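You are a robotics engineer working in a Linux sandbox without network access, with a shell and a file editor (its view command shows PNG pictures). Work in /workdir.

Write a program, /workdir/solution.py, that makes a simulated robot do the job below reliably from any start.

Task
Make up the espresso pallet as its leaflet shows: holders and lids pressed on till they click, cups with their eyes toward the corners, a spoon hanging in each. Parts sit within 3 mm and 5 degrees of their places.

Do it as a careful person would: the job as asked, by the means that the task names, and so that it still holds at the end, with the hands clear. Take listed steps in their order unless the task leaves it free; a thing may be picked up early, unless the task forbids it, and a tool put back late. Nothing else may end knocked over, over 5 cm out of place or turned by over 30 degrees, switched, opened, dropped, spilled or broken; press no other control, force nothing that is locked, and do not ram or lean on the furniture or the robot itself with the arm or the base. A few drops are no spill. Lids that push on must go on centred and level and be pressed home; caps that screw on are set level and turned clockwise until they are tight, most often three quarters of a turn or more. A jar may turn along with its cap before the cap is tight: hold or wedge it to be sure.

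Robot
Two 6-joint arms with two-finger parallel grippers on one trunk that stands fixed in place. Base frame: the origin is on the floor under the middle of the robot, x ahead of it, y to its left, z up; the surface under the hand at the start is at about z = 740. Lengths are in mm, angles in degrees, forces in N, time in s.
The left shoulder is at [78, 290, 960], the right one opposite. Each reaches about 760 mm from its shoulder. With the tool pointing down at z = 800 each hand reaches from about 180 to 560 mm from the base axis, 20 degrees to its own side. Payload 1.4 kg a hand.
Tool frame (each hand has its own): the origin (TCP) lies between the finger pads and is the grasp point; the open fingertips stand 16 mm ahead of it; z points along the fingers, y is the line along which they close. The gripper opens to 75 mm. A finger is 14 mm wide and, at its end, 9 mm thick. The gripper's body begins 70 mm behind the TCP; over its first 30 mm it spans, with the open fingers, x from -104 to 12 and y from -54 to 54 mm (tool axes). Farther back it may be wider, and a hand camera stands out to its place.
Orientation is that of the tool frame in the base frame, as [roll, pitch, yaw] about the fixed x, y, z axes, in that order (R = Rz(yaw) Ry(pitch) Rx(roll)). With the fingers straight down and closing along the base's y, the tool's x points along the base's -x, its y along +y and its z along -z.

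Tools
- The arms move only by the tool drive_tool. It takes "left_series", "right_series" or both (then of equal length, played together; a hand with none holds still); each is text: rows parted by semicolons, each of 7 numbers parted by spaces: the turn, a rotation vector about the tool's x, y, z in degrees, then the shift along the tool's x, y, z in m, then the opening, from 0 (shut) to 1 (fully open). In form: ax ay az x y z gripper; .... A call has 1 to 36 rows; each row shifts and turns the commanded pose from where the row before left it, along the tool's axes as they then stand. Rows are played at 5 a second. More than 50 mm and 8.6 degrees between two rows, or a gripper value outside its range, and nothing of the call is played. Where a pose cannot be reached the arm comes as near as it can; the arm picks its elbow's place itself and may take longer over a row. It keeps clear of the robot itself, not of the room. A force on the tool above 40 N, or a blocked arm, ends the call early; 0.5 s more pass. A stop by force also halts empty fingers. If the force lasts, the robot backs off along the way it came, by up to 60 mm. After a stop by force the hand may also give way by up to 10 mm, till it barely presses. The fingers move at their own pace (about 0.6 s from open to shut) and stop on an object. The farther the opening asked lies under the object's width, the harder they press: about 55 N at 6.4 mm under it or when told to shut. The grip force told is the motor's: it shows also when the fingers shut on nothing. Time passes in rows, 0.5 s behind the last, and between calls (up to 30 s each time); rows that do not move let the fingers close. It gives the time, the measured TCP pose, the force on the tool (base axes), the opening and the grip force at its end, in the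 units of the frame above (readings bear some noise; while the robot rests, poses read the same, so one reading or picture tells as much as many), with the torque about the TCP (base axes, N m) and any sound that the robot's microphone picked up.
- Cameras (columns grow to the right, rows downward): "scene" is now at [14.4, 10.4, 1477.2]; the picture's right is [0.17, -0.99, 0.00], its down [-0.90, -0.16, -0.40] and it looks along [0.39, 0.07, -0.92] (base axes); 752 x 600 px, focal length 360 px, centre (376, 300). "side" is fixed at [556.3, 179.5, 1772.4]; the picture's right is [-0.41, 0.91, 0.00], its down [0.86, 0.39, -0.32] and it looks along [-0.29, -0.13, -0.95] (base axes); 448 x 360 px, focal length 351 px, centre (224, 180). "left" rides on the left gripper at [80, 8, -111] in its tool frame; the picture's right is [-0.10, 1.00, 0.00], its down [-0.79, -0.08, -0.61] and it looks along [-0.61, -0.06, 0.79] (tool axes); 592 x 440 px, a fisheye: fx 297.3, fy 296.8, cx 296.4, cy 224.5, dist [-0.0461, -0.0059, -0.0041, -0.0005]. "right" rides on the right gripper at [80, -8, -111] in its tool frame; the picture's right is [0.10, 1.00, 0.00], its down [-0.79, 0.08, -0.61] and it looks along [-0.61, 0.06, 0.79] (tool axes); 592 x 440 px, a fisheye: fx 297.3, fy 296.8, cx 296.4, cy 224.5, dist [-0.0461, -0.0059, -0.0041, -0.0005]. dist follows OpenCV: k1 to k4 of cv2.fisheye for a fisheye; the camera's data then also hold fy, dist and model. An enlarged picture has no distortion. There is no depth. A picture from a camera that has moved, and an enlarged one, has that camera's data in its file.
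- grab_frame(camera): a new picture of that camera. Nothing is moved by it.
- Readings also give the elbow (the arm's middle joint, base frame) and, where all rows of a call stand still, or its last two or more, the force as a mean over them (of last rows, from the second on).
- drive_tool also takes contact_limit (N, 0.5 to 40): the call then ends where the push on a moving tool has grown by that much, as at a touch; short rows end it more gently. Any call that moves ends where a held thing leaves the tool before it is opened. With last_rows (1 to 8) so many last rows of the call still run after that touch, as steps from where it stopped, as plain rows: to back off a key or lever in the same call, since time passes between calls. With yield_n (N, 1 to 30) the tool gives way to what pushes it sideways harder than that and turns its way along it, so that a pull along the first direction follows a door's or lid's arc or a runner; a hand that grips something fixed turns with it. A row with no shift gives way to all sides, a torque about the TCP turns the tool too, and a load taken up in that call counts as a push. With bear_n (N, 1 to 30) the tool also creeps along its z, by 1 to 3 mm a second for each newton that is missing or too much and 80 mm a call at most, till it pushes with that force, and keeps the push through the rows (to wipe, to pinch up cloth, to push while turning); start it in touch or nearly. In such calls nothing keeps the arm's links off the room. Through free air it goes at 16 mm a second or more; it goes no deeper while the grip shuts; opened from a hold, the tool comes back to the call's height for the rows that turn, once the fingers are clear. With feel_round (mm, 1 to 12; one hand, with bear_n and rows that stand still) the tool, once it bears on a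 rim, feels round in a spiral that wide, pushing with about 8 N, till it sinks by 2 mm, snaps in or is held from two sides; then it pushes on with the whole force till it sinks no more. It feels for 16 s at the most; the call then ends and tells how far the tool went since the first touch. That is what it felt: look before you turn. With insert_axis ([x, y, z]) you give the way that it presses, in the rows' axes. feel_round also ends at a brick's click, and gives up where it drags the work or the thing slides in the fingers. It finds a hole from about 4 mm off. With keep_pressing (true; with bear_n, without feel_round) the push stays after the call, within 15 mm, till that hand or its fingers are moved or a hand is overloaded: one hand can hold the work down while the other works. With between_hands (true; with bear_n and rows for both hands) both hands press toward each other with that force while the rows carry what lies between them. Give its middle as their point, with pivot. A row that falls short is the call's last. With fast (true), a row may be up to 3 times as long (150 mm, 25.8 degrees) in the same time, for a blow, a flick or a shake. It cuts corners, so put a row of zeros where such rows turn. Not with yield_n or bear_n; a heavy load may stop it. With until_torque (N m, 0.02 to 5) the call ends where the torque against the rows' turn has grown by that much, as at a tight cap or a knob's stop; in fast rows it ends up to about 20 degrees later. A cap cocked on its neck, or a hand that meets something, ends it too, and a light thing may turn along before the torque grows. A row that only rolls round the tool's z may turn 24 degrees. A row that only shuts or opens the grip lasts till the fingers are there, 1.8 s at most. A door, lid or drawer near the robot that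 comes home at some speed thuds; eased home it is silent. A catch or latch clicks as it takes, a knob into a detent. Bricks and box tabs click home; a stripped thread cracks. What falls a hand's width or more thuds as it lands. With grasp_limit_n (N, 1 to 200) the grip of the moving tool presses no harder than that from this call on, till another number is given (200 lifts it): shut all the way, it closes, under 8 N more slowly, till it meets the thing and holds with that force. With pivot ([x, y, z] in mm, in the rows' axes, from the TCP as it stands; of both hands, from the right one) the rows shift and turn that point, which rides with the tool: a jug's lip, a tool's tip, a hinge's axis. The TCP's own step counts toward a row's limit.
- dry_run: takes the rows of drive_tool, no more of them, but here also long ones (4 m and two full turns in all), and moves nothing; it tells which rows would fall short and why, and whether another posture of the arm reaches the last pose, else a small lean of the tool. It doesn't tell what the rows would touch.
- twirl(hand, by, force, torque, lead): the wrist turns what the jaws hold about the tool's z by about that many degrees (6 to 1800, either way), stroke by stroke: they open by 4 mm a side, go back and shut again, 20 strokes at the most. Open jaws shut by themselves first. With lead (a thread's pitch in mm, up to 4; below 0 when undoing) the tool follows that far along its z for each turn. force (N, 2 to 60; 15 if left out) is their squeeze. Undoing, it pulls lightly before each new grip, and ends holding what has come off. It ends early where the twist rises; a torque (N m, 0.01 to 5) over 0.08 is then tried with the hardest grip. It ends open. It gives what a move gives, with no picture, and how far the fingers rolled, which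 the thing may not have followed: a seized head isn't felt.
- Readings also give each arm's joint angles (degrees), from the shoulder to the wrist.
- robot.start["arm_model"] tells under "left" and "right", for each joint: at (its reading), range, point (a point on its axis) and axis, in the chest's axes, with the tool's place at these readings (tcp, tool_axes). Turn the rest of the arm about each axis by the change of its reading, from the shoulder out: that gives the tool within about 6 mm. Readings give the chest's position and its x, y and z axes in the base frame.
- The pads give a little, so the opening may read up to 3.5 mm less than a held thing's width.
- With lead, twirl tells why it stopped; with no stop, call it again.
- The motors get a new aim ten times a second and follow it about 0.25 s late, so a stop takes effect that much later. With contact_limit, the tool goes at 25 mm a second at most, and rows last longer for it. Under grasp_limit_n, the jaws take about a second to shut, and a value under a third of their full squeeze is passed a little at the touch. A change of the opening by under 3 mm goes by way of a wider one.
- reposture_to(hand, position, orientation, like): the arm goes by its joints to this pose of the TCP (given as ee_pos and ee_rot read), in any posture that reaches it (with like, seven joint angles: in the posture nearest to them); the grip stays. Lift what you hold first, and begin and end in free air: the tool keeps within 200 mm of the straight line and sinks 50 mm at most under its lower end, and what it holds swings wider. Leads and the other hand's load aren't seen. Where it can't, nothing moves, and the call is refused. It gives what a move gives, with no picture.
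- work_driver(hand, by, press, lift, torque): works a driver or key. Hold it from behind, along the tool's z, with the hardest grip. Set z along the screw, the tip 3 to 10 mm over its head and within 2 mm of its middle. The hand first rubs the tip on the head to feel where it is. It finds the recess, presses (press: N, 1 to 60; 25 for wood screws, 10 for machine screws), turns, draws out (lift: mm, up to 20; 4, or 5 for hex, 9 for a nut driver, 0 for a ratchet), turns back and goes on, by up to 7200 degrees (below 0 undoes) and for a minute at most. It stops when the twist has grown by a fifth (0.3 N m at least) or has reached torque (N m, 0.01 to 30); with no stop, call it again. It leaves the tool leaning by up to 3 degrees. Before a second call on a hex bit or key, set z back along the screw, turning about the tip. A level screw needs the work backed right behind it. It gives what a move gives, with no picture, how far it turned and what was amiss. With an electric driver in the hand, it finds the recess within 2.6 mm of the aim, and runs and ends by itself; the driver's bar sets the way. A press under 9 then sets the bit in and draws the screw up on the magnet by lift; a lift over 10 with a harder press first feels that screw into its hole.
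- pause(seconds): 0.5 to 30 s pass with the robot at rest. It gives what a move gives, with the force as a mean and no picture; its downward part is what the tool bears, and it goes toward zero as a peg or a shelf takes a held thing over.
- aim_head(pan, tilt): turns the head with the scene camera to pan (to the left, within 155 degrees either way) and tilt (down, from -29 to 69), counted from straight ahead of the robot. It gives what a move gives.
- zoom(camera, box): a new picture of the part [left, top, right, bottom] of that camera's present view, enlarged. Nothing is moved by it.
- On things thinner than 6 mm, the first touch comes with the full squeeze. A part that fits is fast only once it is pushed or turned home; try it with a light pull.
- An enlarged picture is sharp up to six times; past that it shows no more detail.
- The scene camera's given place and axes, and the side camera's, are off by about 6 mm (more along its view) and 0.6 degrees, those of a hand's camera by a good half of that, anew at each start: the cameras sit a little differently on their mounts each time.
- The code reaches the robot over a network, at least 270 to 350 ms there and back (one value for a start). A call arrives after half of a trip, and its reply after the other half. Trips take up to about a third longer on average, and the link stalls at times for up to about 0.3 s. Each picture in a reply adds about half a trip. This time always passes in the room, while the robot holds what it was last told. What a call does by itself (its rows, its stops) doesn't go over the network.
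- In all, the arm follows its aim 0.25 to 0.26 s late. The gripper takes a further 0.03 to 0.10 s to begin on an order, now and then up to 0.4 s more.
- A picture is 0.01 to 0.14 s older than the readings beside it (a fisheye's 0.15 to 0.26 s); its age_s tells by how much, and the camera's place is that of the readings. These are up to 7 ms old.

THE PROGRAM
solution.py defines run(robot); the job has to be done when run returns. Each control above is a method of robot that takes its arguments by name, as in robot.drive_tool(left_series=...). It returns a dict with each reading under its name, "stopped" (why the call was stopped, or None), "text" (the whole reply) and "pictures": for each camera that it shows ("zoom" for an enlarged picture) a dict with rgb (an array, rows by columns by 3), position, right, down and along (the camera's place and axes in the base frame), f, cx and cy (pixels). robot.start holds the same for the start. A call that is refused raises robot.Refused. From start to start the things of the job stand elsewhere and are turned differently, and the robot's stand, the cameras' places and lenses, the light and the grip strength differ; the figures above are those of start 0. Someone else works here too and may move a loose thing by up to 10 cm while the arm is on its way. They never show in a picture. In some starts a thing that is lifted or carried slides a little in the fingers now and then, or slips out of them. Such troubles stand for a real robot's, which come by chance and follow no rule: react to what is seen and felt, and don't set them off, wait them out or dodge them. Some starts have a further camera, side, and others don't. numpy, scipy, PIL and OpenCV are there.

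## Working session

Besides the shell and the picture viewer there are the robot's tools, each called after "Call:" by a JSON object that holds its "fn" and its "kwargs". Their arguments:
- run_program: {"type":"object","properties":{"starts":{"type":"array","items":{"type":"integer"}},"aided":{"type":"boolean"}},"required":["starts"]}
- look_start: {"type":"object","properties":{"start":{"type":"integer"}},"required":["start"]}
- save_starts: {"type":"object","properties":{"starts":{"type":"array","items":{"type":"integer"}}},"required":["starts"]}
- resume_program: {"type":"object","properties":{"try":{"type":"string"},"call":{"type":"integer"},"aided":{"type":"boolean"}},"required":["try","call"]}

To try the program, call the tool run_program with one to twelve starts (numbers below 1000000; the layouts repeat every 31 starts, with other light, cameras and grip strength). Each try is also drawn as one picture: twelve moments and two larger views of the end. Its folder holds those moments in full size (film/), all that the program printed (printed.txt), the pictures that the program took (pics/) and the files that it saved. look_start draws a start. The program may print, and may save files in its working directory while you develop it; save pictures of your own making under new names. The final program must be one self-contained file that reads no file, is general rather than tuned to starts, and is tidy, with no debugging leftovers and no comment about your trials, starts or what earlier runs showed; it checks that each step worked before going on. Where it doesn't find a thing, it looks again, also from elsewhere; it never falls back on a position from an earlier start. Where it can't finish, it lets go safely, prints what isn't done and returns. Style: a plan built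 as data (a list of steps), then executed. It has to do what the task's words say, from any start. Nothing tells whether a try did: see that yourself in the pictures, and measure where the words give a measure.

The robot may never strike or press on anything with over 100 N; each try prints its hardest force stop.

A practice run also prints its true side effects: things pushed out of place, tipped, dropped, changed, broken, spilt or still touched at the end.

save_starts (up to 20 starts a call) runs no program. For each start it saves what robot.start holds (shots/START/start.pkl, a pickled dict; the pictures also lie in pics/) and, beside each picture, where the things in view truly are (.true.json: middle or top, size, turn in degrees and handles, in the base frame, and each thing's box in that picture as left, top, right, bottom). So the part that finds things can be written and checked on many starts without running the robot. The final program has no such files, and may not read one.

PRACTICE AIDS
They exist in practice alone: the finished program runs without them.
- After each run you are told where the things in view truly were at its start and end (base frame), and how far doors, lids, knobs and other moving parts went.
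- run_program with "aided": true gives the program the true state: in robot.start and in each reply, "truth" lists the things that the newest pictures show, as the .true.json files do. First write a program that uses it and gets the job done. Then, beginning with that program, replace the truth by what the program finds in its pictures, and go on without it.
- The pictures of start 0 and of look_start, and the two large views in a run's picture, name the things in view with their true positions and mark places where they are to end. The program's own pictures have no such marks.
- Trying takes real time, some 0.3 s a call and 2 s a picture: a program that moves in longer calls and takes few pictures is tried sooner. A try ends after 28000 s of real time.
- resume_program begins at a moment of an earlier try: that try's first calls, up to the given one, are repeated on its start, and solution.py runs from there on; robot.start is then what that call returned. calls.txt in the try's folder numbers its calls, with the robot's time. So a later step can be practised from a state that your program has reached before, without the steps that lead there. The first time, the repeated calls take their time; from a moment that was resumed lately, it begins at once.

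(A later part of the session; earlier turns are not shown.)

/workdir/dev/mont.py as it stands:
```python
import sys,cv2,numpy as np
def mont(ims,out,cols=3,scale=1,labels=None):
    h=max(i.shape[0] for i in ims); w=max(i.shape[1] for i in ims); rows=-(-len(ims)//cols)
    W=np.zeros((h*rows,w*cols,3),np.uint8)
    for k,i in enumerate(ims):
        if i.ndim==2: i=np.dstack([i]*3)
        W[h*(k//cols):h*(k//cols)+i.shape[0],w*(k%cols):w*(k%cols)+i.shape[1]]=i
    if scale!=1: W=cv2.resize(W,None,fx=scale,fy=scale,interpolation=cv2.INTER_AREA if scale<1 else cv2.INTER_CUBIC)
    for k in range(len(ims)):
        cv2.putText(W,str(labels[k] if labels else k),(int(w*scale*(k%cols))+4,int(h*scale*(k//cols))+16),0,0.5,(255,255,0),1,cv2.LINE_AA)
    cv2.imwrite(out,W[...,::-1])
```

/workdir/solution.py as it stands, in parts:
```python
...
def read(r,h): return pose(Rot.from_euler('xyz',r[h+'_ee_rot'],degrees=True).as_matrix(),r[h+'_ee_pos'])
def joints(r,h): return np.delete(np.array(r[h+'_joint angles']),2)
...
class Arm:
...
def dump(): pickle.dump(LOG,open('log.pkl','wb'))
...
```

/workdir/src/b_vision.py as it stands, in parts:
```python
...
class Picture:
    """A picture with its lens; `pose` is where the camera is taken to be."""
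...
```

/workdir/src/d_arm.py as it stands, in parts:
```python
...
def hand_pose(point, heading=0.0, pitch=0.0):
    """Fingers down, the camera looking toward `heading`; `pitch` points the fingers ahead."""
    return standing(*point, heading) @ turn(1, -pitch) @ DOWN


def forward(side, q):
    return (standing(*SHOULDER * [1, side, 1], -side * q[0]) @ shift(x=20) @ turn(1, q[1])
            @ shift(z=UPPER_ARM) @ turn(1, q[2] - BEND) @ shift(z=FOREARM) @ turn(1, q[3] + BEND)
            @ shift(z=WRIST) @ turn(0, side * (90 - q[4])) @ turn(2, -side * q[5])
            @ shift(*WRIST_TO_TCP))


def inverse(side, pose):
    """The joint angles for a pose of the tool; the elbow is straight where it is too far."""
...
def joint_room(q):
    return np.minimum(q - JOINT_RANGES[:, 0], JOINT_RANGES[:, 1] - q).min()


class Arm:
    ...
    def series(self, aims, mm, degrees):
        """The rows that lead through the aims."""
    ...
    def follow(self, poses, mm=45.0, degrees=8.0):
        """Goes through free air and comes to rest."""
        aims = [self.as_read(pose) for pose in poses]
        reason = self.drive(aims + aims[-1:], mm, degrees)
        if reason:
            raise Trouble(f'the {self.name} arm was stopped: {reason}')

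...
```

View /workdir/start0/pics/000_scene.png

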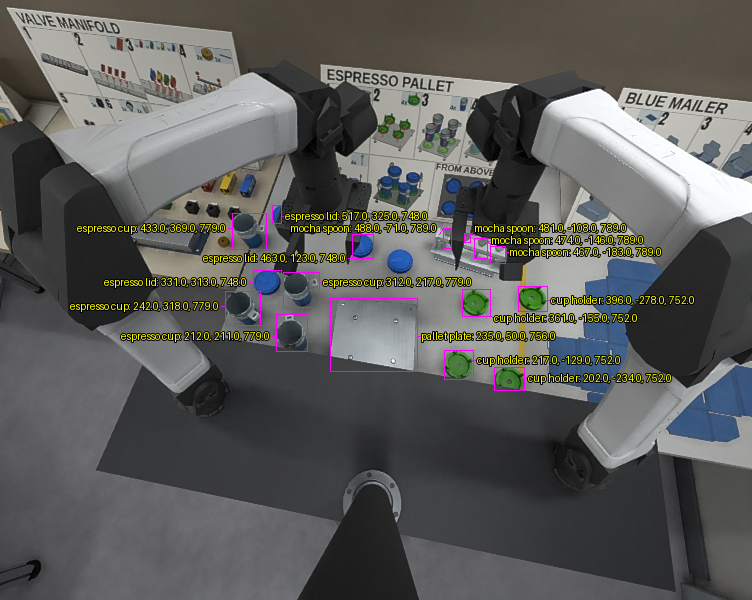

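```bash
cd /workdir; ls runs/002_start2/pics runs/007_start8/pics runs/006_start8/pics runs/004_start0/pics| tr '\n' ' '; cat runs/002_start2/calls.txt | head -30
```

```text
runs/002_start2/pics: 000_left.json 000_left.png 000_right.json 000_right.png 000_scene.json 000_scene.png 000_side.json 000_side.png 001_zoom.json 001_zoom.png 002_zoom.json 002_zoom.png 003_zoom.json 003_zoom.png 004_zoom.json 004_zoom.png 005_zoom.json 005_zoom.png 006_zoom.json 006_zoom.png 007_zoom.json 007_zoom.png 008_zoom.json 008_zoom.png 009_zoom.json 009_zoom.png 010_zoom.json 010_zoom.png  runs/004_start0/pics: 000_left.json 000_left.png 000_right.json 000_right.png 000_scene.json 000_scene.png 000_side.json 000_side.png 007_left.json 007_left.png 010_left.json 010_left.png 014_left.json 014_left.png 017_left.json 017_left.png 021_left.json 021_left.png 024_left.json 024_left.png 028_left.json 028_left.png 031_left.json 031_left.png 035_left.json 035_left.png 039_left.json 039_left.png 042_left.json 042_left.png 046_left.json 046_left.png 049_left.json 049_left.png 053_left.json 053_left.png 057_left.json 057_left.png 060_left.json 060_left.png 064_left.json 064_left.png 067_left.json 067_left.png 071_left.json 071_left.png 074_left.json 074_left.png 078_left.json 078_left.png 081_left.json 081_left.png 085_left.json 085_left.png 088_left.json 088_left.png 095_right.json 095_right.png 098_right.json 098_right.png 102_right.json 102_right.png 105_right.json 105_right.png 109_right.json 109_right.png 112_right.json 112_right.png 116_right.json 116_right.png 119_right.json 119_right.png 123_right.json 123_right.png 126_right.json 126_right.png 129_right.json 129_right.png 133_right.json 133_right.png 136_right.json 136_right.png 139_right.json 139_right.png 143_right.json 143_right.png 146_right.json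 146_right.png 150_right.json 150_right.png 153_right.json 153_right.png 157_right.json 157_right.png 160_right.json 160_right.png 163_right.json 163_right.png 167_right.json 167_right.png 170_right.json 170_right.png 173_right.json 173_right.png  runs/006_start8/pics: 000_left.json 000_left.png 000_right.json 000_right.png 000_scene.json 000_scene.png 000_side.json 000_side.png 006_left.json 006_left.png 007_zoom.json 007_zoom.png 010_left.json 010_left.png 014_left.json 014_left.png 015_zoom.json 015_zoom.png 022_zoom.json 022_zoom.png 025_zoom.json 025_zoom.png 029_zoom.json 029_zoom.png 030_zoom.json 030_zoom.png 034_zoom.json 034_zoom.png 048_right.json 048_right.png 049_zoom.json 049_zoom.png 052_right.json 052_right.png 056_right.json 056_right.png 057_zoom.json 057_zoom.png 063_zoom.json 063_zoom.png 067_zoom.json 067_zoom.png 068_zoom.json 068_zoom.png 072_zoom.json 072_zoom.png 084_right.json 084_right.png 086_zoom.json 086_zoom.png 089_right.json 089_right.png 093_right.json 093_right.png 094_zoom.json 094_zoom.png 100_zoom.json 100_zoom.png 103_zoom.json 103_zoom.png 107_zoom.json 107_zoom.png 108_zoom.json 108_zoom.png  runs/007_start8/pics: 000_left.json 000_left.png 000_right.json 000_right.png 000_scene.json 000_scene.png 000_side.json 000_side.png 005_zoom.json 005_zoom.png 007_zoom.json 007_zoom.png 010_zoom.json 010_zoom.png 011_zoom.json 011_zoom.png 013_zoom.json 013_zoom.png 014_zoom.json 014_zoom.png 015_zoom.json 015_zoom.png 018_zoom.json 018_zoom.png 019_zoom.json 019_zoom.png 021_zoom.json 021_zoom.png 022_zoom.json 022_zoom.png 026_zoom.json 026_zoom.png 027_zoom.json 027_zoom.png 030_zoom.json 030_zoom.png 032_zoom.json 032_zoom.png 035_zoom.json 035_zoom.png 036_zoom.json 036_zoom.png 038_zoom.json 038_zoom.png 042_scene.json 042_scene.png 1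 0.3 s zoom
2 0.7 s zoom
3 1.2 s zoom
4 1.7 s zoom
5 2.1 s zoom
6 2.6 s zoom
7 3.0 s zoom
8 3.5 s zoom
9 4.0 s zoom
10 4.5 s zoom
```

```bash
cd /workdir; python3 -c "
import sys; sys.path.insert(0,'dev')
from mont import mont; import cv2
ims=[cv2.imread(f'runs/002_start2/pics/00{i}_zoom.png')[...,::-1] for i in (2,3,4,5)]
mont(ims,'pics/m.png',2)
ims=[cv2.imread(f'runs/007_start8/pics/038_zoom.png')[::-1,::-1,::-1],cv2.imread(f'runs/007_start8/pics/042_scene.png')[...,::-1]]
mont(ims,'pics/m2.png',2)
"
```

```text
(no output)
```

View /workdir/pics/m.png

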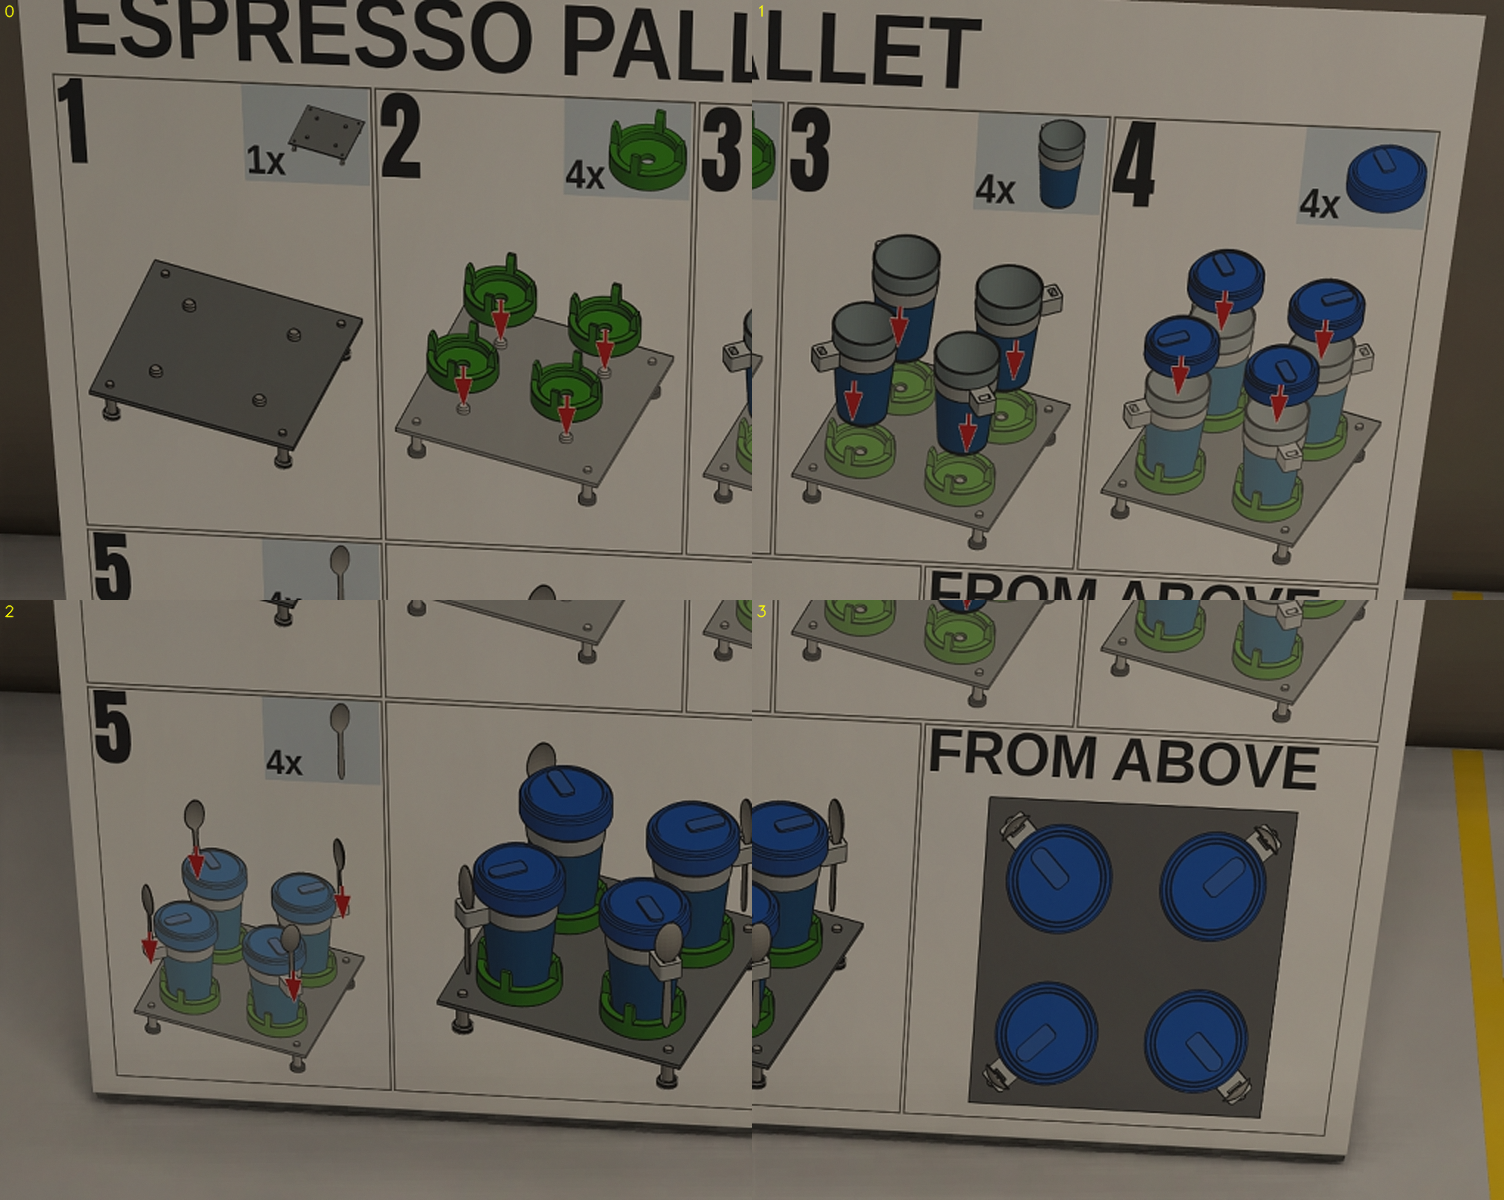

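View /workdir/pics/m2.png

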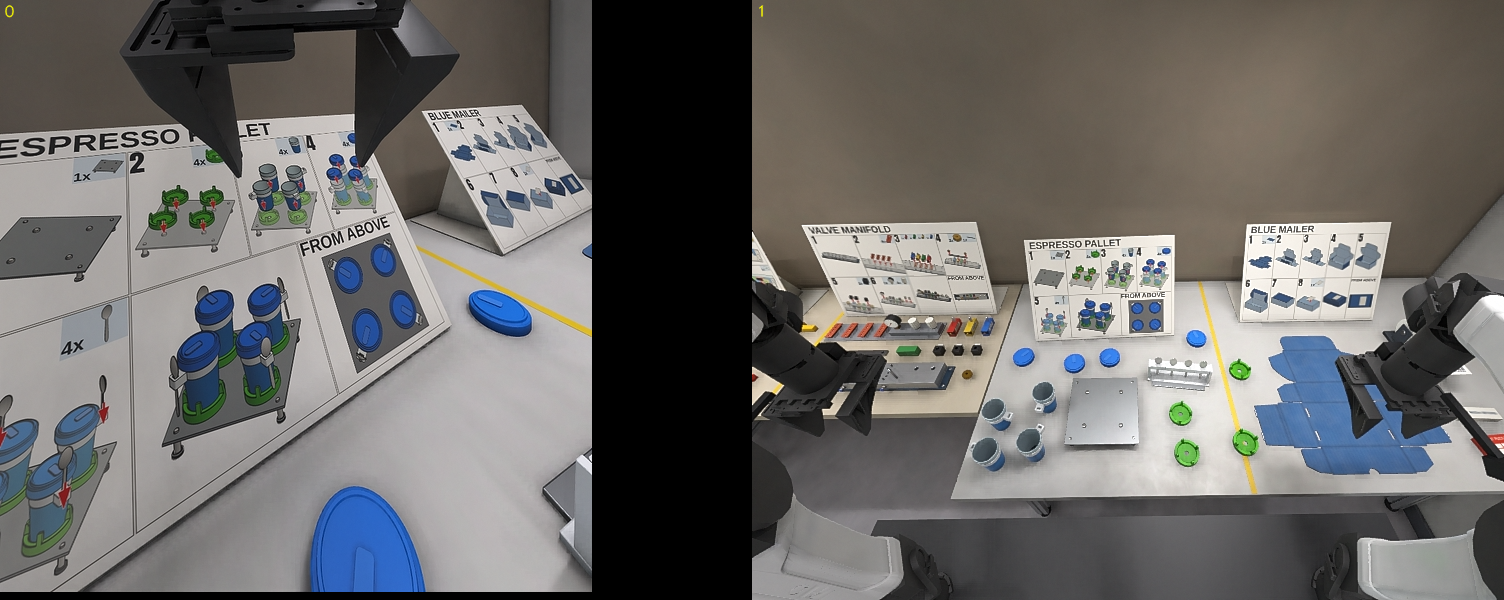

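```bash
cd /workdir; cat > dev/build.py <<'EOF'
import sys,glob
src=''.join(open(f).read() for f in sorted(glob.glob('/workdir/src/[a-z]_*.py')))
for f in sys.argv[1:]: src+='\n'+open(f).read()
open('/workdir/solution.py','w').write(src.rstrip('\n')+'\n')
EOF
cat > dev/e4.py <<'EOF'
import pickle,os
def jpath(a,q0,q1,n): return [forward(a.side,q0+(q1-q0)*i/n) for i in range(1,n+1)]
def run(robot):
    A=[Arm(robot,h) for h in SIDES]
    for a in A:
        a.follow(jpath(a,a.joints(a.pose),a.joints(hand_pose((260,470*a.side,1000),20*a.side)),8))
    r=robot.grab_frame(camera='scene'); P=Picture(r['pictures']['scene'])
    pan=robot.start['head pan, tilt'][0]; print(robot.start['head pan, tilt'])
    for i in range(5):
        for j in range(4):
            x0=63+125*i; y0=70+100*j
            robot.zoom(camera='scene',box=[x0,y0,x0+125,y0+100])
    if os.getcwd().endswith('start0'):
        rng=np.random.default_rng(0); a=A[0]; log=[]
        while len(log)<500:
            T=hand_pose((rng.uniform(110,330),rng.uniform(-150,330),rng.uniform(770,980)),rng.uniform(-180,180),rng.uniform(-20,45))
            q=inverse(1,T)
            if joint_room(q)<3: continue
            mid=inverse(1,hand_pose((380,200,980),-15))
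            path=jpath(a,inverse(1,a.aim),mid,2)+jpath(a,mid,q,8)
            try: r=robot.dry_run(left_series=';'.join(a.series(path,1000,180)))
            except robot.Refused as e: print(e); continue
            log.append((T,q,r['text'],{k:v for k,v in r.items() if k not in('text','pictures')}))
        pickle.dump(log,open('dry.pkl','wb'))
EOF
python3 dev/build.py dev/e4.py
```

```text
(no output)
```

Call:
{"fn": "run_program", "kwargs": {"starts": [0,1,2,3,4,5,6,7,8,9,10,11], "aided": true}}

```text
start 0: the program ran to its end; ended at 198 s after 523 calls; force stops 0; side effects: none; picture: runs/008_start0/film.png
truly, at the start (base frame, mm): pallet plate middle [235.0, 50.0, 756.0], turned -85.0 degrees; espresso cup middle [212.0, 211.0, 779.0], turned 21.0 degrees; mocha spoon middle [488.0, -71.0, 789.0], turned 170.0 degrees; espresso cup middle [242.0, 318.0, 779.0], turned -113.0 degrees; mocha spoon middle [481.0, -108.0, 789.0], turned 170.0 degrees; espresso cup middle [312.0, 217.0, 779.0], turned -64.0 degrees; mocha spoon middle [474.0, -146.0, 789.0], turned 170.0 degrees; espresso cup middle [433.0, 369.0, 779.0], turned -88.0 degrees; mocha spoon middle [467.0, -183.0, 789.0], turned 170.0 degrees; cup holder middle [217.0, -129.0, 752.0], turned -65.0 degrees; espresso lid middle [517.0, 325.0, 748.0], turned -93.0 degrees; cup holder middle [202.0, -234.0, 752.0], turned 125.0 degrees; espresso lid middle [331.0, 313.0, 748.0], turned 75.0 degrees; cup holder middle [361.0, -155.0, 752.0], turned 107.0 degrees; espresso lid middle [463.0, 123.0, 748.0], turned -152.0 degrees; cup holder middle [396.0, -278.0, 752.0], turned -117.0 degrees
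truly, at the end (base frame, mm): pallet plate middle [235.0, 50.0, 756.0], turned -85.0 degrees; espresso cup middle [212.0, 211.0, 779.0], turned 21.0 degrees; mocha spoon middle [488.0, -71.0, 789.0], turned 170.0 degrees; espresso cup middle [242.0, 318.0, 779.0], turned -113.0 degrees; mocha spoon middle [481.0, -108.0, 789.0], turned 170.0 degrees; espresso cup middle [312.0, 217.0, 779.0], turned -64.0 degrees; mocha spoon middle [474.0, -146.0, 789.0], turned 170.0 degrees; espresso cup middle [433.0, 369.0, 779.0], turned -88.0 degrees; mocha spoon middle [467.0, -183.0, 789.0], turned 170.0 degrees; cup holder middle [217.0, -129.0, 752.0], turned -65.0 degrees; espresso lid middle [517.0, 325.0, 748.0], turned -93.0 degrees; cup holder middle [202.0, -234.0, 752.0], turned 125.0 degrees; espresso lid middle [331.0, 313.0, 748.0], turned 75.0 degrees; cup holder middle [361.0, -155.0, 752.0], turned 107.0 degrees; espresso lid middle [463.0, 123.0, 748.0], turned -152.0 degrees; cup holder middle [396.0, -278.0, 752.0], turned -117.0 degrees
[9.8, 66.4]

start 1: the program ran to its end; ended at 16 s after 23 calls; force stops 0; side effects: none; picture: runs/008_start1/film.png
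truly, at the start (base frame, mm): pallet plate middle [417.0, 87.0, 756.0], turned 84.0 degrees; espresso cup middle [360.0, 277.0, 779.0], turned -169.0 degrees; mocha spoon middle [504.0, -103.0, 789.0], turned -169.0 degrees; espresso cup middle [361.0, 370.0, 779.0], turned -176.0 degrees; mocha spoon middle [511.0, -141.0, 789.0], turned -169.0 degrees; espresso cup middle [467.0, 247.0, 779.0], turned 166.0 degrees; mocha spoon middle [519.0, -178.0, 789.0], turned -169.0 degrees; espresso cup middle [464.0, 350.0, 779.0], turned -141.0 degrees; mocha spoon middle [526.0, -215.0, 789.0], turned -169.0 degrees; cup holder middle [409.0, -71.0, 752.0], turned 114.0 degrees; espresso lid middle [571.0, 379.0, 748.0], turned 150.0 degrees; cup holder middle [310.0, -138.0, 752.0], turned 140.0 degrees; espresso lid middle [629.0, 284.0, 748.0], turned 26.0 degrees; cup holder middle [678.0, -211.0, 752.0], turned -92.0 degrees; espresso lid middle [579.0, 168.0, 748.0], turned 116.0 degrees; cup holder middle [410.0, -196.0, 752.0], turned 19.0 degrees
truly, at the end (base frame, mm): pallet plate middle [417.0, 87.0, 756.0], turned 84.0 degrees; espresso cup middle [360.0, 277.0, 779.0], turned -169.0 degrees; mocha spoon middle [504.0, -103.0, 789.0], turned -169.0 degrees; espresso cup middle [361.0, 370.0, 779.0], turned -176.0 degrees; mocha spoon middle [511.0, -141.0, 789.0], turned -169.0 degrees; espresso cup middle [467.0, 247.0, 779.0], turned 166.0 degrees; mocha spoon middle [519.0, -178.0, 789.0], turned -169.0 degrees; espresso cup middle [464.0, 350.0, 779.0], turned -141.0 degrees; mocha spoon middle [526.0, -215.0, 789.0], turned -169.0 degrees; cup holder middle [409.0, -71.0, 752.0], turned 114.0 degrees; espresso lid middle [571.0, 379.0, 748.0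], turned 150.0 degrees; cup holder middle [310.0, -138.0, 752.0], turned 140.0 degrees; espresso lid middle [629.0, 284.0, 748.0], turned 26.0 degrees; cup holder middle [678.0, -211.0, 752.0], turned -92.0 degrees; espresso lid middle [579.0, 168.0, 748.0], turned 116.0 degrees; cup holder middle [410.0, -196.0, 752.0], turned 19.0 degrees
[6.8, 61.7]

start 2: the program ran to its end; ended at 15 s after 23 calls; force stops 0; side effects: none; picture: runs/008_start2/film.png
truly, at the start (base frame, mm): pallet plate middle [415.0, 110.0, 756.0], turned -90.0 degrees; espresso cup middle [366.0, 248.0, 779.0], turned -176.0 degrees; mocha spoon middle [597.0, -26.0, 789.0], turned -178.0 degrees; espresso cup middle [334.0, 343.0, 779.0], turned 101.0 degrees; mocha spoon middle [598.0, -64.0, 789.0], turned -178.0 degrees; espresso cup middle [479.0, 242.0, 779.0], turned 178.0 degrees; mocha spoon middle [599.0, -102.0, 789.0], turned -178.0 degrees; espresso cup middle [442.0, 343.0, 779.0], turned -63.0 degrees; mocha spoon middle [600.0, -140.0, 789.0], turned -178.0 degrees; cup holder middle [361.0, -45.0, 752.0], turned -59.0 degrees; espresso lid middle [574.0, 361.0, 748.0], turned -32.0 degrees; cup holder middle [378.0, -159.0, 752.0], turned 169.0 degrees; espresso lid middle [583.0, 262.0, 748.0], turned 51.0 degrees; cup holder middle [481.0, -84.0, 752.0], turned -32.0 degrees; espresso lid middle [612.0, 162.0, 748.0], turned 120.0 degrees; cup holder middle [573.0, -240.0, 752.0], turned -15.0 degrees
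truly, at the end (base frame, mm): pallet plate middle [415.0, 110.0, 756.0], turned -90.0 degrees; espresso cup middle [366.0, 248.0, 779.0], turned -176.0 degrees; mocha spoon middle [597.0, -26.0, 789.0], turned -178.0 degrees; espresso cup middle [334.0, 343.0, 779.0], turned 101.0 degrees; mocha spoon middle [598.0, -64.0, 789.0], turned -178.0 degrees; espresso cup middle [479.0, 242.0, 779.0], turned 178.0 degrees; mocha spoon middle [599.0, -102.0, 789.0], turned -178.0 degrees; espresso cup middle [442.0, 343.0, 779.0], turned -63.0 degrees; mocha spoon middle [600.0, -140.0, 789.0], turned -178.0 degrees; cup holder middle [361.0, -45.0, 752.0], turned -59.0 degrees; espresso lid middle [574.0, 361.0, 748.0], turned -32.0 degrees; cup holder middle [378.0, -159.0, 752.0], turned 169.0 degrees; espresso lid middle [583.0, 262.0, 748.0], turned 51.0 degrees; cup holder middle [481.0, -84.0, 752.0], turned -32.0 degrees; espresso lid middle [612.0, 162.0, 748.0], turned 120.0 degrees; cup holder middle [573.0, -240.0, 752.0], turned -15.0 degrees
[2.7, 60.1]

start 3: the program ran to its end; ended at 17 s after 23 calls; force stops 0; side effects: none; picture: runs/008_start3/film.png
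truly, at the start (base frame, mm): pallet plate middle [315.0, 110.0, 756.0], turned -90.0 degrees; espresso cup middle [263.0, 245.0, 779.0], turned 165.0 degrees; mocha spoon middle [533.0, -30.0, 789.0], turned 176.0 degrees; espresso cup middle [304.0, 362.0, 779.0], turned -9.0 degrees; mocha spoon middle [530.0, -68.0, 789.0], turned 176.0 degrees; espresso cup middle [408.0, 294.0, 779.0], turned 168.0 degrees; mocha spoon middle [527.0, -106.0, 789.0], turned 176.0 degrees; espresso cup middle [398.0, 381.0, 779.0], turned -91.0 degrees; mocha spoon middle [524.0, -144.0, 789.0], turned 176.0 degrees; cup holder middle [243.0, -69.0, 752.0], turned -173.0 degrees; espresso lid middle [525.0, 354.0, 748.0], turned -102.0 degrees; cup holder middle [401.0, -42.0, 752.0], turned -113.0 degrees; espresso lid middle [526.0, 263.0, 748.0], turned -147.0 degrees; cup holder middle [443.0, -238.0, 752.0], turned 17.0 degrees; espresso lid middle [518.0, 173.0, 748.0], turned -81.0 degrees; cup holder middle [305.0, -176.0, 752.0], turned -8.0 degrees
truly, at the end (base frame, mm): pallet plate middle [315.0, 110.0, 756.0], turned -90.0 degrees; espresso cup middle [263.0, 245.0, 779.0], turned 165.0 degrees; mocha spoon middle [533.0, -30.0, 789.0], turned 176.0 degrees; espresso cup middle [304.0, 362.0, 779.0], turned -9.0 degrees; mocha spoon middle [530.0, -68.0, 789.0], turned 176.0 degrees; espresso cup middle [408.0, 294.0, 779.0], turned 168.0 degrees; mocha spoon middle [527.0, -106.0, 789.0], turned 176.0 degrees; espresso cup middle [398.0, 381.0, 779.0], turned -91.0 degrees; mocha spoon middle [524.0, -144.0, 789.0], turned 176.0 degrees; cup holder middle [243.0, -69.0, 752.0], turned -173.0 degrees; espresso lid middle [525.0, 354.0, 748.0], turned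 -102.0 degrees; cup holder middle [401.0, -42.0, 752.0], turned -113.0 degrees; espresso lid middle [526.0, 263.0, 748.0], turned -147.0 degrees; cup holder middle [443.0, -238.0, 752.0], turned 17.0 degrees; espresso lid middle [518.0, 173.0, 748.0], turned -81.0 degrees; cup holder middle [305.0, -176.0, 752.0], turned -8.0 degrees
[12.6, 64.2]

start 4: the program ran to its end; ended at 18 s after 23 calls; force stops 0; side effects: none; picture: runs/008_start4/film.png
truly, at the start (base frame, mm): pallet plate middle [423.0, 166.0, 756.0], turned -88.0 degrees; espresso cup middle [368.0, 347.0, 779.0], turned -137.0 degrees; mocha spoon middle [619.0, 5.0, 789.0], turned -179.0 degrees; espresso cup middle [355.0, 447.0, 779.0], turned -168.0 degrees; mocha spoon middle [619.0, -33.0, 789.0], turned -179.0 degrees; espresso cup middle [467.0, 313.0, 779.0], turned 172.0 degrees; mocha spoon middle [620.0, -71.0, 789.0], turned -179.0 degrees; espresso cup middle [483.0, 412.0, 779.0], turned 145.0 degrees; mocha spoon middle [621.0, -109.0, 789.0], turned -179.0 degrees; cup holder middle [381.0, 12.0, 752.0], turned -71.0 degrees; espresso lid middle [577.0, 429.0, 748.0], turned -13.0 degrees; cup holder middle [544.0, -194.0, 752.0], turned 49.0 degrees; espresso lid middle [585.0, 214.0, 748.0], turned 54.0 degrees; cup holder middle [338.0, -81.0, 752.0], turned -101.0 degrees; espresso lid middle [476.0, -22.0, 748.0], turned 155.0 degrees; cup holder middle [430.0, -127.0, 752.0], turned 127.0 degrees
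truly, at the end (base frame, mm): pallet plate middle [423.0, 166.0, 756.0], turned -88.0 degrees; espresso cup middle [368.0, 347.0, 779.0], turned -137.0 degrees; mocha spoon middle [619.0, 5.0, 789.0], turned -179.0 degrees; espresso cup middle [355.0, 447.0, 779.0], turned -168.0 degrees; mocha spoon middle [619.0, -33.0, 789.0], turned -179.0 degrees; espresso cup middle [467.0, 313.0, 779.0], turned 172.0 degrees; mocha spoon middle [620.0, -71.0, 789.0], turned -179.0 degrees; espresso cup middle [483.0, 412.0, 779.0], turned 145.0 degrees; mocha spoon middle [621.0, -109.0, 789.0], turned -179.0 degrees; cup holder middle [381.0, 12.0, 752.0], turned -71.0 degrees; espresso lid middle [577.0, 429.0, 748.0], turned -13.0 degrees; cup holder middle [544.0, -194.0, 752.0], turned 49.0 degrees; espresso lid middle [585.0, 214.0, 748.0], turned 54.0 degrees; cup holder middle [338.0, -81.0, 752.0], turned -101.0 degrees; espresso lid middle [476.0, -22.0, 748.0], turned 155.0 degrees; cup holder middle [430.0, -127.0, 752.0], turned 127.0 degrees
[28.2, 63.0]

start 5: the program ran to its end; ended at 18 s after 23 calls; force stops 0; side effects: none; picture: runs/008_start5/film.png
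truly, at the start (base frame, mm): pallet plate middle [442.0, -3.0, 756.0], turned -135.0 degrees; espresso cup middle [489.0, 141.0, 779.0], turned 149.0 degrees; mocha spoon middle [502.0, -253.0, 789.0], turned 118.0 degrees; espresso cup middle [560.0, 234.0, 779.0], turned 153.0 degrees; mocha spoon middle [468.0, -271.0, 789.0], turned 118.0 degrees; espresso cup middle [587.0, 61.0, 779.0], turned -121.0 degrees; mocha spoon middle [435.0, -288.0, 789.0], turned 118.0 degrees; espresso cup middle [631.0, 167.0, 779.0], turned -73.0 degrees; mocha spoon middle [401.0, -306.0, 789.0], turned 118.0 degrees; cup holder middle [248.0, -47.0, 752.0], turned 18.0 degrees; espresso lid middle [709.0, 80.0, 748.0], turned 126.0 degrees; cup holder middle [241.0, -209.0, 752.0], turned -124.0 degrees; espresso lid middle [669.0, -17.0, 748.0], turned 5.0 degrees; cup holder middle [351.0, -119.0, 752.0], turned -55.0 degrees; espresso lid middle [615.0, -105.0, 748.0], turned 84.0 degrees; cup holder middle [293.0, -337.0, 752.0], turned -141.0 degrees
truly, at the end (base frame, mm): pallet plate middle [442.0, -3.0, 756.0], turned -135.0 degrees; espresso cup middle [489.0, 141.0, 779.0], turned 149.0 degrees; mocha spoon middle [502.0, -253.0, 789.0], turned 118.0 degrees; espresso cup middle [560.0, 234.0, 779.0], turned 153.0 degrees; mocha spoon middle [468.0, -271.0, 789.0], turned 118.0 degrees; espresso cup middle [587.0, 61.0, 779.0], turned -121.0 degrees; mocha spoon middle [435.0, -288.0, 789.0], turned 118.0 degrees; espresso cup middle [631.0, 167.0, 779.0], turned -73.0 degrees; mocha spoon middle [401.0, -306.0, 789.0], turned 118.0 degrees; cup holder middle [248.0, -47.0, 752.0], turned 18.0 degrees; espresso lid middle [709.0, 80.0, 748.0], turned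 126.0 degrees; cup holder middle [241.0, -209.0, 752.0], turned -124.0 degrees; espresso lid middle [669.0, -17.0, 748.0], turned 5.0 degrees; cup holder middle [351.0, -119.0, 752.0], turned -55.0 degrees; espresso lid middle [615.0, -105.0, 748.0], turned 84.0 degrees; cup holder middle [293.0, -337.0, 752.0], turned -141.0 degrees
[-16.3, 61.4]

start 6: the program ran to its end; ended at 17 s after 23 calls; force stops 0; side effects: none; picture: runs/008_start6/film.png
truly, at the start (base frame, mm): pallet plate middle [383.0, 104.0, 756.0], turned -93.0 degrees; espresso cup middle [359.0, 289.0, 779.0], turned 160.0 degrees; mocha spoon middle [557.0, -29.0, 789.0], turned 170.0 degrees; espresso cup middle [358.0, 383.0, 779.0], turned -69.0 degrees; mocha spoon middle [551.0, -67.0, 789.0], turned 170.0 degrees; espresso cup middle [453.0, 246.0, 779.0], turned -90.0 degrees; mocha spoon middle [545.0, -104.0, 789.0], turned 170.0 degrees; espresso cup middle [491.0, 366.0, 779.0], turned -163.0 degrees; mocha spoon middle [538.0, -142.0, 789.0], turned 170.0 degrees; cup holder middle [293.0, -64.0, 752.0], turned -74.0 degrees; espresso lid middle [665.0, 366.0, 748.0], turned -74.0 degrees; cup holder middle [279.0, -168.0, 752.0], turned -73.0 degrees; espresso lid middle [551.0, 267.0, 748.0], turned 55.0 degrees; cup holder middle [439.0, -61.0, 752.0], turned 149.0 degrees; espresso lid middle [567.0, 167.0, 748.0], turned 133.0 degrees; cup holder middle [409.0, -152.0, 752.0], turned 85.0 degrees
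truly, at the end (base frame, mm): pallet plate middle [383.0, 104.0, 756.0], turned -93.0 degrees; espresso cup middle [359.0, 289.0, 779.0], turned 160.0 degrees; mocha spoon middle [557.0, -29.0, 789.0], turned 170.0 degrees; espresso cup middle [358.0, 383.0, 779.0], turned -69.0 degrees; mocha spoon middle [551.0, -67.0, 789.0], turned 170.0 degrees; espresso cup middle [453.0, 246.0, 779.0], turned -90.0 degrees; mocha spoon middle [545.0, -104.0, 789.0], turned 170.0 degrees; espresso cup middle [491.0, 366.0, 779.0], turned -163.0 degrees; mocha spoon middle [538.0, -142.0, 789.0], turned 170.0 degrees; cup holder middle [293.0, -64.0, 752.0], turned -74.0 degrees; espresso lid middle [665.0, 366.0, 748.0], turned -74.0 degrees; cup holder middle [279.0, -168.0, 752.0], turned -73.0 degrees; espresso lid middle [551.0, 267.0, 748.0], turned 55.0 degrees; cup holder middle [439.0, -61.0, 752.0], turned 149.0 degrees; espresso lid middle [567.0, 167.0, 748.0], turned 133.0 degrees; cup holder middle [409.0, -152.0, 752.0], turned 85.0 degrees
[17.1, 65.0]

start 7: the program ran to its end; ended at 15 s after 23 calls; force stops 0; side effects: none; picture: runs/008_start7/film.png
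truly, at the start (base frame, mm): pallet plate middle [309.0, 124.0, 756.0], turned -90.0 degrees; espresso cup middle [272.0, 267.0, 779.0], turned -158.0 degrees; mocha spoon middle [481.0, -31.0, 789.0], turned -159.0 degrees; espresso cup middle [285.0, 359.0, 779.0], turned -175.0 degrees; mocha spoon middle [494.0, -67.0, 789.0], turned -159.0 degrees; espresso cup middle [394.0, 308.0, 779.0], turned 31.0 degrees; mocha spoon middle [508.0, -102.0, 789.0], turned -159.0 degrees; espresso cup middle [402.0, 415.0, 779.0], turned 82.0 degrees; mocha spoon middle [521.0, -138.0, 789.0], turned -159.0 degrees; cup holder middle [247.0, -52.0, 752.0], turned 41.0 degrees; espresso lid middle [538.0, 348.0, 748.0], turned -11.0 degrees; cup holder middle [293.0, -154.0, 752.0], turned 91.0 degrees; espresso lid middle [545.0, 234.0, 748.0], turned 180.0 degrees; cup holder middle [391.0, -78.0, 752.0], turned 13.0 degrees; espresso lid middle [494.0, 152.0, 748.0], turned -97.0 degrees; cup holder middle [436.0, -232.0, 752.0], turned 10.0 degrees
truly, at the end (base frame, mm): pallet plate middle [309.0, 124.0, 756.0], turned -90.0 degrees; espresso cup middle [272.0, 267.0, 779.0], turned -158.0 degrees; mocha spoon middle [481.0, -31.0, 789.0], turned -159.0 degrees; espresso cup middle [285.0, 359.0, 779.0], turned -175.0 degrees; mocha spoon middle [494.0, -67.0, 789.0], turned -159.0 degrees; espresso cup middle [394.0, 308.0, 779.0], turned 31.0 degrees; mocha spoon middle [508.0, -102.0, 789.0], turned -159.0 degrees; espresso cup middle [402.0, 415.0, 779.0], turned 82.0 degrees; mocha spoon middle [521.0, -138.0, 789.0], turned -159.0 degrees; cup holder middle [247.0, -52.0, 752.0], turned 41.0 degrees; espresso lid middle [538.0, 348.0, 748.0], turned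 -11.0 degrees; cup holder middle [293.0, -154.0, 752.0], turned 91.0 degrees; espresso lid middle [545.0, 234.0, 748.0], turned 180.0 degrees; cup holder middle [391.0, -78.0, 752.0], turned 13.0 degrees; espresso lid middle [494.0, 152.0, 748.0], turned -97.0 degrees; cup holder middle [436.0, -232.0, 752.0], turned 10.0 degrees
[24.9, 63.7]

start 8: the program ran to its end; ended at 18 s after 23 calls; force stops 0; side effects: none; picture: runs/008_start8/film.png
truly, at the start (base frame, mm): pallet plate middle [403.0, 64.0, 756.0], turned -90.0 degrees; espresso cup middle [316.0, 212.0, 779.0], turned -24.0 degrees; mocha spoon middle [505.0, -76.0, 789.0], turned 173.0 degrees; espresso cup middle [294.0, 311.0, 779.0], turned 71.0 degrees; mocha spoon middle [500.0, -114.0, 789.0], turned 173.0 degrees; espresso cup middle [415.0, 207.0, 779.0], turned 170.0 degrees; mocha spoon middle [495.0, -152.0, 789.0], turned 173.0 degrees; espresso cup middle [378.0, 305.0, 779.0], turned -107.0 degrees; mocha spoon middle [490.0, -189.0, 789.0], turned 173.0 degrees; cup holder middle [303.0, -128.0, 752.0], turned -72.0 degrees; espresso lid middle [572.0, 303.0, 748.0], turned -40.0 degrees; cup holder middle [517.0, -304.0, 752.0], turned -5.0 degrees; espresso lid middle [548.0, 154.0, 748.0], turned 9.0 degrees; cup holder middle [395.0, -126.0, 752.0], turned -13.0 degrees; espresso lid middle [566.0, 55.0, 748.0], turned 136.0 degrees; cup holder middle [323.0, -267.0, 752.0], turned -166.0 degrees
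truly, at the end (base frame, mm): pallet plate middle [403.0, 64.0, 756.0], turned -90.0 degrees; espresso cup middle [316.0, 212.0, 779.0], turned -24.0 degrees; mocha spoon middle [505.0, -76.0, 789.0], turned 173.0 degrees; espresso cup middle [294.0, 311.0, 779.0], turned 71.0 degrees; mocha spoon middle [500.0, -114.0, 789.0], turned 173.0 degrees; espresso cup middle [415.0, 207.0, 779.0], turned 170.0 degrees; mocha spoon middle [495.0, -152.0, 789.0], turned 173.0 degrees; espresso cup middle [378.0, 305.0, 779.0], turned -107.0 degrees; mocha spoon middle [490.0, -189.0, 789.0], turned 173.0 degrees; cup holder middle [303.0, -128.0, 752.0], turned -72.0 degrees; espresso lid middle [572.0, 303.0, 748.0], turned -40.0 degrees; cup holder middle [517.0, -304.0, 752.0], turned -5.0 degrees; espresso lid middle [548.0, 154.0, 748.0], turned 9.0 degrees; cup holder middle [395.0, -126.0, 752.0], turned -13.0 degrees; espresso lid middle [566.0, 55.0, 748.0], turned 136.0 degrees; cup holder middle [323.0, -267.0, 752.0], turned -166.0 degrees
[5.9, 61.5]

start 9: the program ran to its end; ended at 17 s after 23 calls; force stops 0; side effects: none; picture: runs/008_start9/film.png
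truly, at the start (base frame, mm): pallet plate middle [295.0, 103.0, 756.0], turned -95.0 degrees; espresso cup middle [260.0, 273.0, 779.0], turned -178.0 degrees; mocha spoon middle [482.0, -42.0, 789.0], turned 179.0 degrees; espresso cup middle [293.0, 356.0, 779.0], turned 34.0 degrees; mocha spoon middle [481.0, -80.0, 789.0], turned 179.0 degrees; espresso cup middle [365.0, 252.0, 779.0], turned 173.0 degrees; mocha spoon middle [481.0, -118.0, 789.0], turned 179.0 degrees; espresso cup middle [427.0, 364.0, 779.0], turned -52.0 degrees; mocha spoon middle [480.0, -156.0, 789.0], turned 179.0 degrees; cup holder middle [540.0, -232.0, 752.0], turned -180.0 degrees; espresso lid middle [565.0, 362.0, 748.0], turned 152.0 degrees; cup holder middle [272.0, -142.0, 752.0], turned 42.0 degrees; espresso lid middle [485.0, 261.0, 748.0], turned 50.0 degrees; cup holder middle [280.0, -46.0, 752.0], turned 143.0 degrees; espresso lid middle [541.0, 160.0, 748.0], turned -133.0 degrees; cup holder middle [376.0, -191.0, 752.0], turned 83.0 degrees
truly, at the end (base frame, mm): pallet plate middle [295.0, 103.0, 756.0], turned -95.0 degrees; espresso cup middle [260.0, 273.0, 779.0], turned -178.0 degrees; mocha spoon middle [482.0, -42.0, 789.0], turned 179.0 degrees; espresso cup middle [293.0, 356.0, 779.0], turned 34.0 degrees; mocha spoon middle [481.0, -80.0, 789.0], turned 179.0 degrees; espresso cup middle [365.0, 252.0, 779.0], turned 173.0 degrees; mocha spoon middle [481.0, -118.0, 789.0], turned 179.0 degrees; espresso cup middle [427.0, 364.0, 779.0], turned -52.0 degrees; mocha spoon middle [480.0, -156.0, 789.0], turned 179.0 degrees; cup holder middle [540.0, -232.0, 752.0], turned -180.0 degrees; espresso lid middle [565.0, 362.0, 748.0], turned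 152.0 degrees; cup holder middle [272.0, -142.0, 752.0], turned 42.0 degrees; espresso lid middle [485.0, 261.0, 748.0], turned 50.0 degrees; cup holder middle [280.0, -46.0, 752.0], turned 143.0 degrees; espresso lid middle [541.0, 160.0, 748.0], turned -133.0 degrees; cup holder middle [376.0, -191.0, 752.0], turned 83.0 degrees
[9.4, 63.7]

start 10: the program ran to its end; ended at 17 s after 23 calls; force stops 0; side effects: none; picture: runs/008_start10/film.png
truly, at the start (base frame, mm): pallet plate middle [387.0, 55.0, 756.0], turned -97.0 degrees; espresso cup middle [355.0, 218.0, 779.0], turned -12.0 degrees; mocha spoon middle [638.0, -64.0, 789.0], turned 174.0 degrees; espresso cup middle [364.0, 308.0, 779.0], turned -68.0 degrees; mocha spoon middle [633.0, -102.0, 789.0], turned 174.0 degrees; espresso cup middle [487.0, 207.0, 779.0], turned -65.0 degrees; mocha spoon middle [629.0, -140.0, 789.0], turned 174.0 degrees; espresso cup middle [459.0, 302.0, 779.0], turned -177.0 degrees; mocha spoon middle [625.0, -177.0, 789.0], turned 174.0 degrees; cup holder middle [504.0, -100.0, 752.0], turned -169.0 degrees; espresso lid middle [672.0, 306.0, 748.0], turned 96.0 degrees; cup holder middle [304.0, -103.0, 752.0], turned -73.0 degrees; espresso lid middle [600.0, 217.0, 748.0], turned 70.0 degrees; cup holder middle [577.0, -293.0, 752.0], turned -94.0 degrees; espresso lid middle [551.0, 53.0, 748.0], turned -164.0 degrees; cup holder middle [515.0, -191.0, 752.0], turned -17.0 degrees
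truly, at the end (base frame, mm): pallet plate middle [387.0, 55.0, 756.0], turned -97.0 degrees; espresso cup middle [355.0, 218.0, 779.0], turned -12.0 degrees; mocha spoon middle [638.0, -64.0, 789.0], turned 174.0 degrees; espresso cup middle [364.0, 308.0, 779.0], turned -68.0 degrees; mocha spoon middle [633.0, -102.0, 789.0], turned 174.0 degrees; espresso cup middle [487.0, 207.0, 779.0], turned -65.0 degrees; mocha spoon middle [629.0, -140.0, 789.0], turned 174.0 degrees; espresso cup middle [459.0, 302.0, 779.0], turned -177.0 degrees; mocha spoon middle [625.0, -177.0, 789.0], turned 174.0 degrees; cup holder middle [504.0, -100.0, 752.0], turned -169.0 degrees; espresso lid middle [672.0, 306.0, 748.0], turned 96.0 degrees; cup holder middle [304.0, -103.0, 752.0], turned -73.0 degrees; espresso lid middle [600.0, 217.0, 748.0], turned 70.0 degrees; cup holder middle [577.0, -293.0, 752.0], turned -94.0 degrees; espresso lid middle [551.0, 53.0, 748.0], turned -164.0 degrees; cup holder middle [515.0, -191.0, 752.0], turned -17.0 degrees
[15.5, 65.0]

start 11: the program ran to its end; ended at 16 s after 23 calls; force stops 0; side effects: none; picture: runs/008_start11/film.png
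truly, at the start (base frame, mm): pallet plate middle [421.0, 95.0, 756.0], turned -87.0 degrees; espresso cup middle [286.0, 239.0, 779.0], turned -103.0 degrees; mocha spoon middle [574.0, -79.0, 789.0], turned -169.0 degrees; espresso cup middle [369.0, 359.0, 779.0], turned -137.0 degrees; mocha spoon middle [581.0, -116.0, 789.0], turned -169.0 degrees; espresso cup middle [385.0, 247.0, 779.0], turned -42.0 degrees; mocha spoon middle [589.0, -153.0, 789.0], turned -169.0 degrees; espresso cup middle [510.0, 381.0, 779.0], turned -17.0 degrees; mocha spoon middle [596.0, -190.0, 789.0], turned -169.0 degrees; cup holder middle [464.0, -70.0, 752.0], turned 120.0 degrees; espresso lid middle [636.0, 375.0, 748.0], turned 65.0 degrees; cup holder middle [360.0, -82.0, 752.0], turned -50.0 degrees; espresso lid middle [564.0, 269.0, 748.0], turned 40.0 degrees; cup holder middle [355.0, -228.0, 752.0], turned -75.0 degrees; espresso lid middle [616.0, 167.0, 748.0], turned -6.0 degrees; cup holder middle [447.0, -188.0, 752.0], turned -2.0 degrees
truly, at the end (base frame, mm): pallet plate middle [421.0, 95.0, 756.0], turned -87.0 degrees; espresso cup middle [286.0, 239.0, 779.0], turned -103.0 degrees; mocha spoon middle [574.0, -79.0, 789.0], turned -169.0 degrees; espresso cup middle [369.0, 359.0, 779.0], turned -137.0 degrees; mocha spoon middle [581.0, -116.0, 789.0], turned -169.0 degrees; espresso cup middle [385.0, 247.0, 779.0], turned -42.0 degrees; mocha spoon middle [589.0, -153.0, 789.0], turned -169.0 degrees; espresso cup middle [510.0, 381.0, 779.0], turned -17.0 degrees; mocha spoon middle [596.0, -190.0, 789.0], turned -169.0 degrees; cup holder middle [464.0, -70.0, 752.0], turned 120.0 degrees; espresso lid middle [636.0, 375.0, 748.0],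 turned 65.0 degrees; cup holder middle [360.0, -82.0, 752.0], turned -50.0 degrees; espresso lid middle [564.0, 269.0, 748.0], turned 40.0 degrees; cup holder middle [355.0, -228.0, 752.0], turned -75.0 degrees; espresso lid middle [616.0, 167.0, 748.0], turned -6.0 degrees; cup holder middle [447.0, -188.0, 752.0], turned -2.0 degrees
[10.3, 63.4]
```

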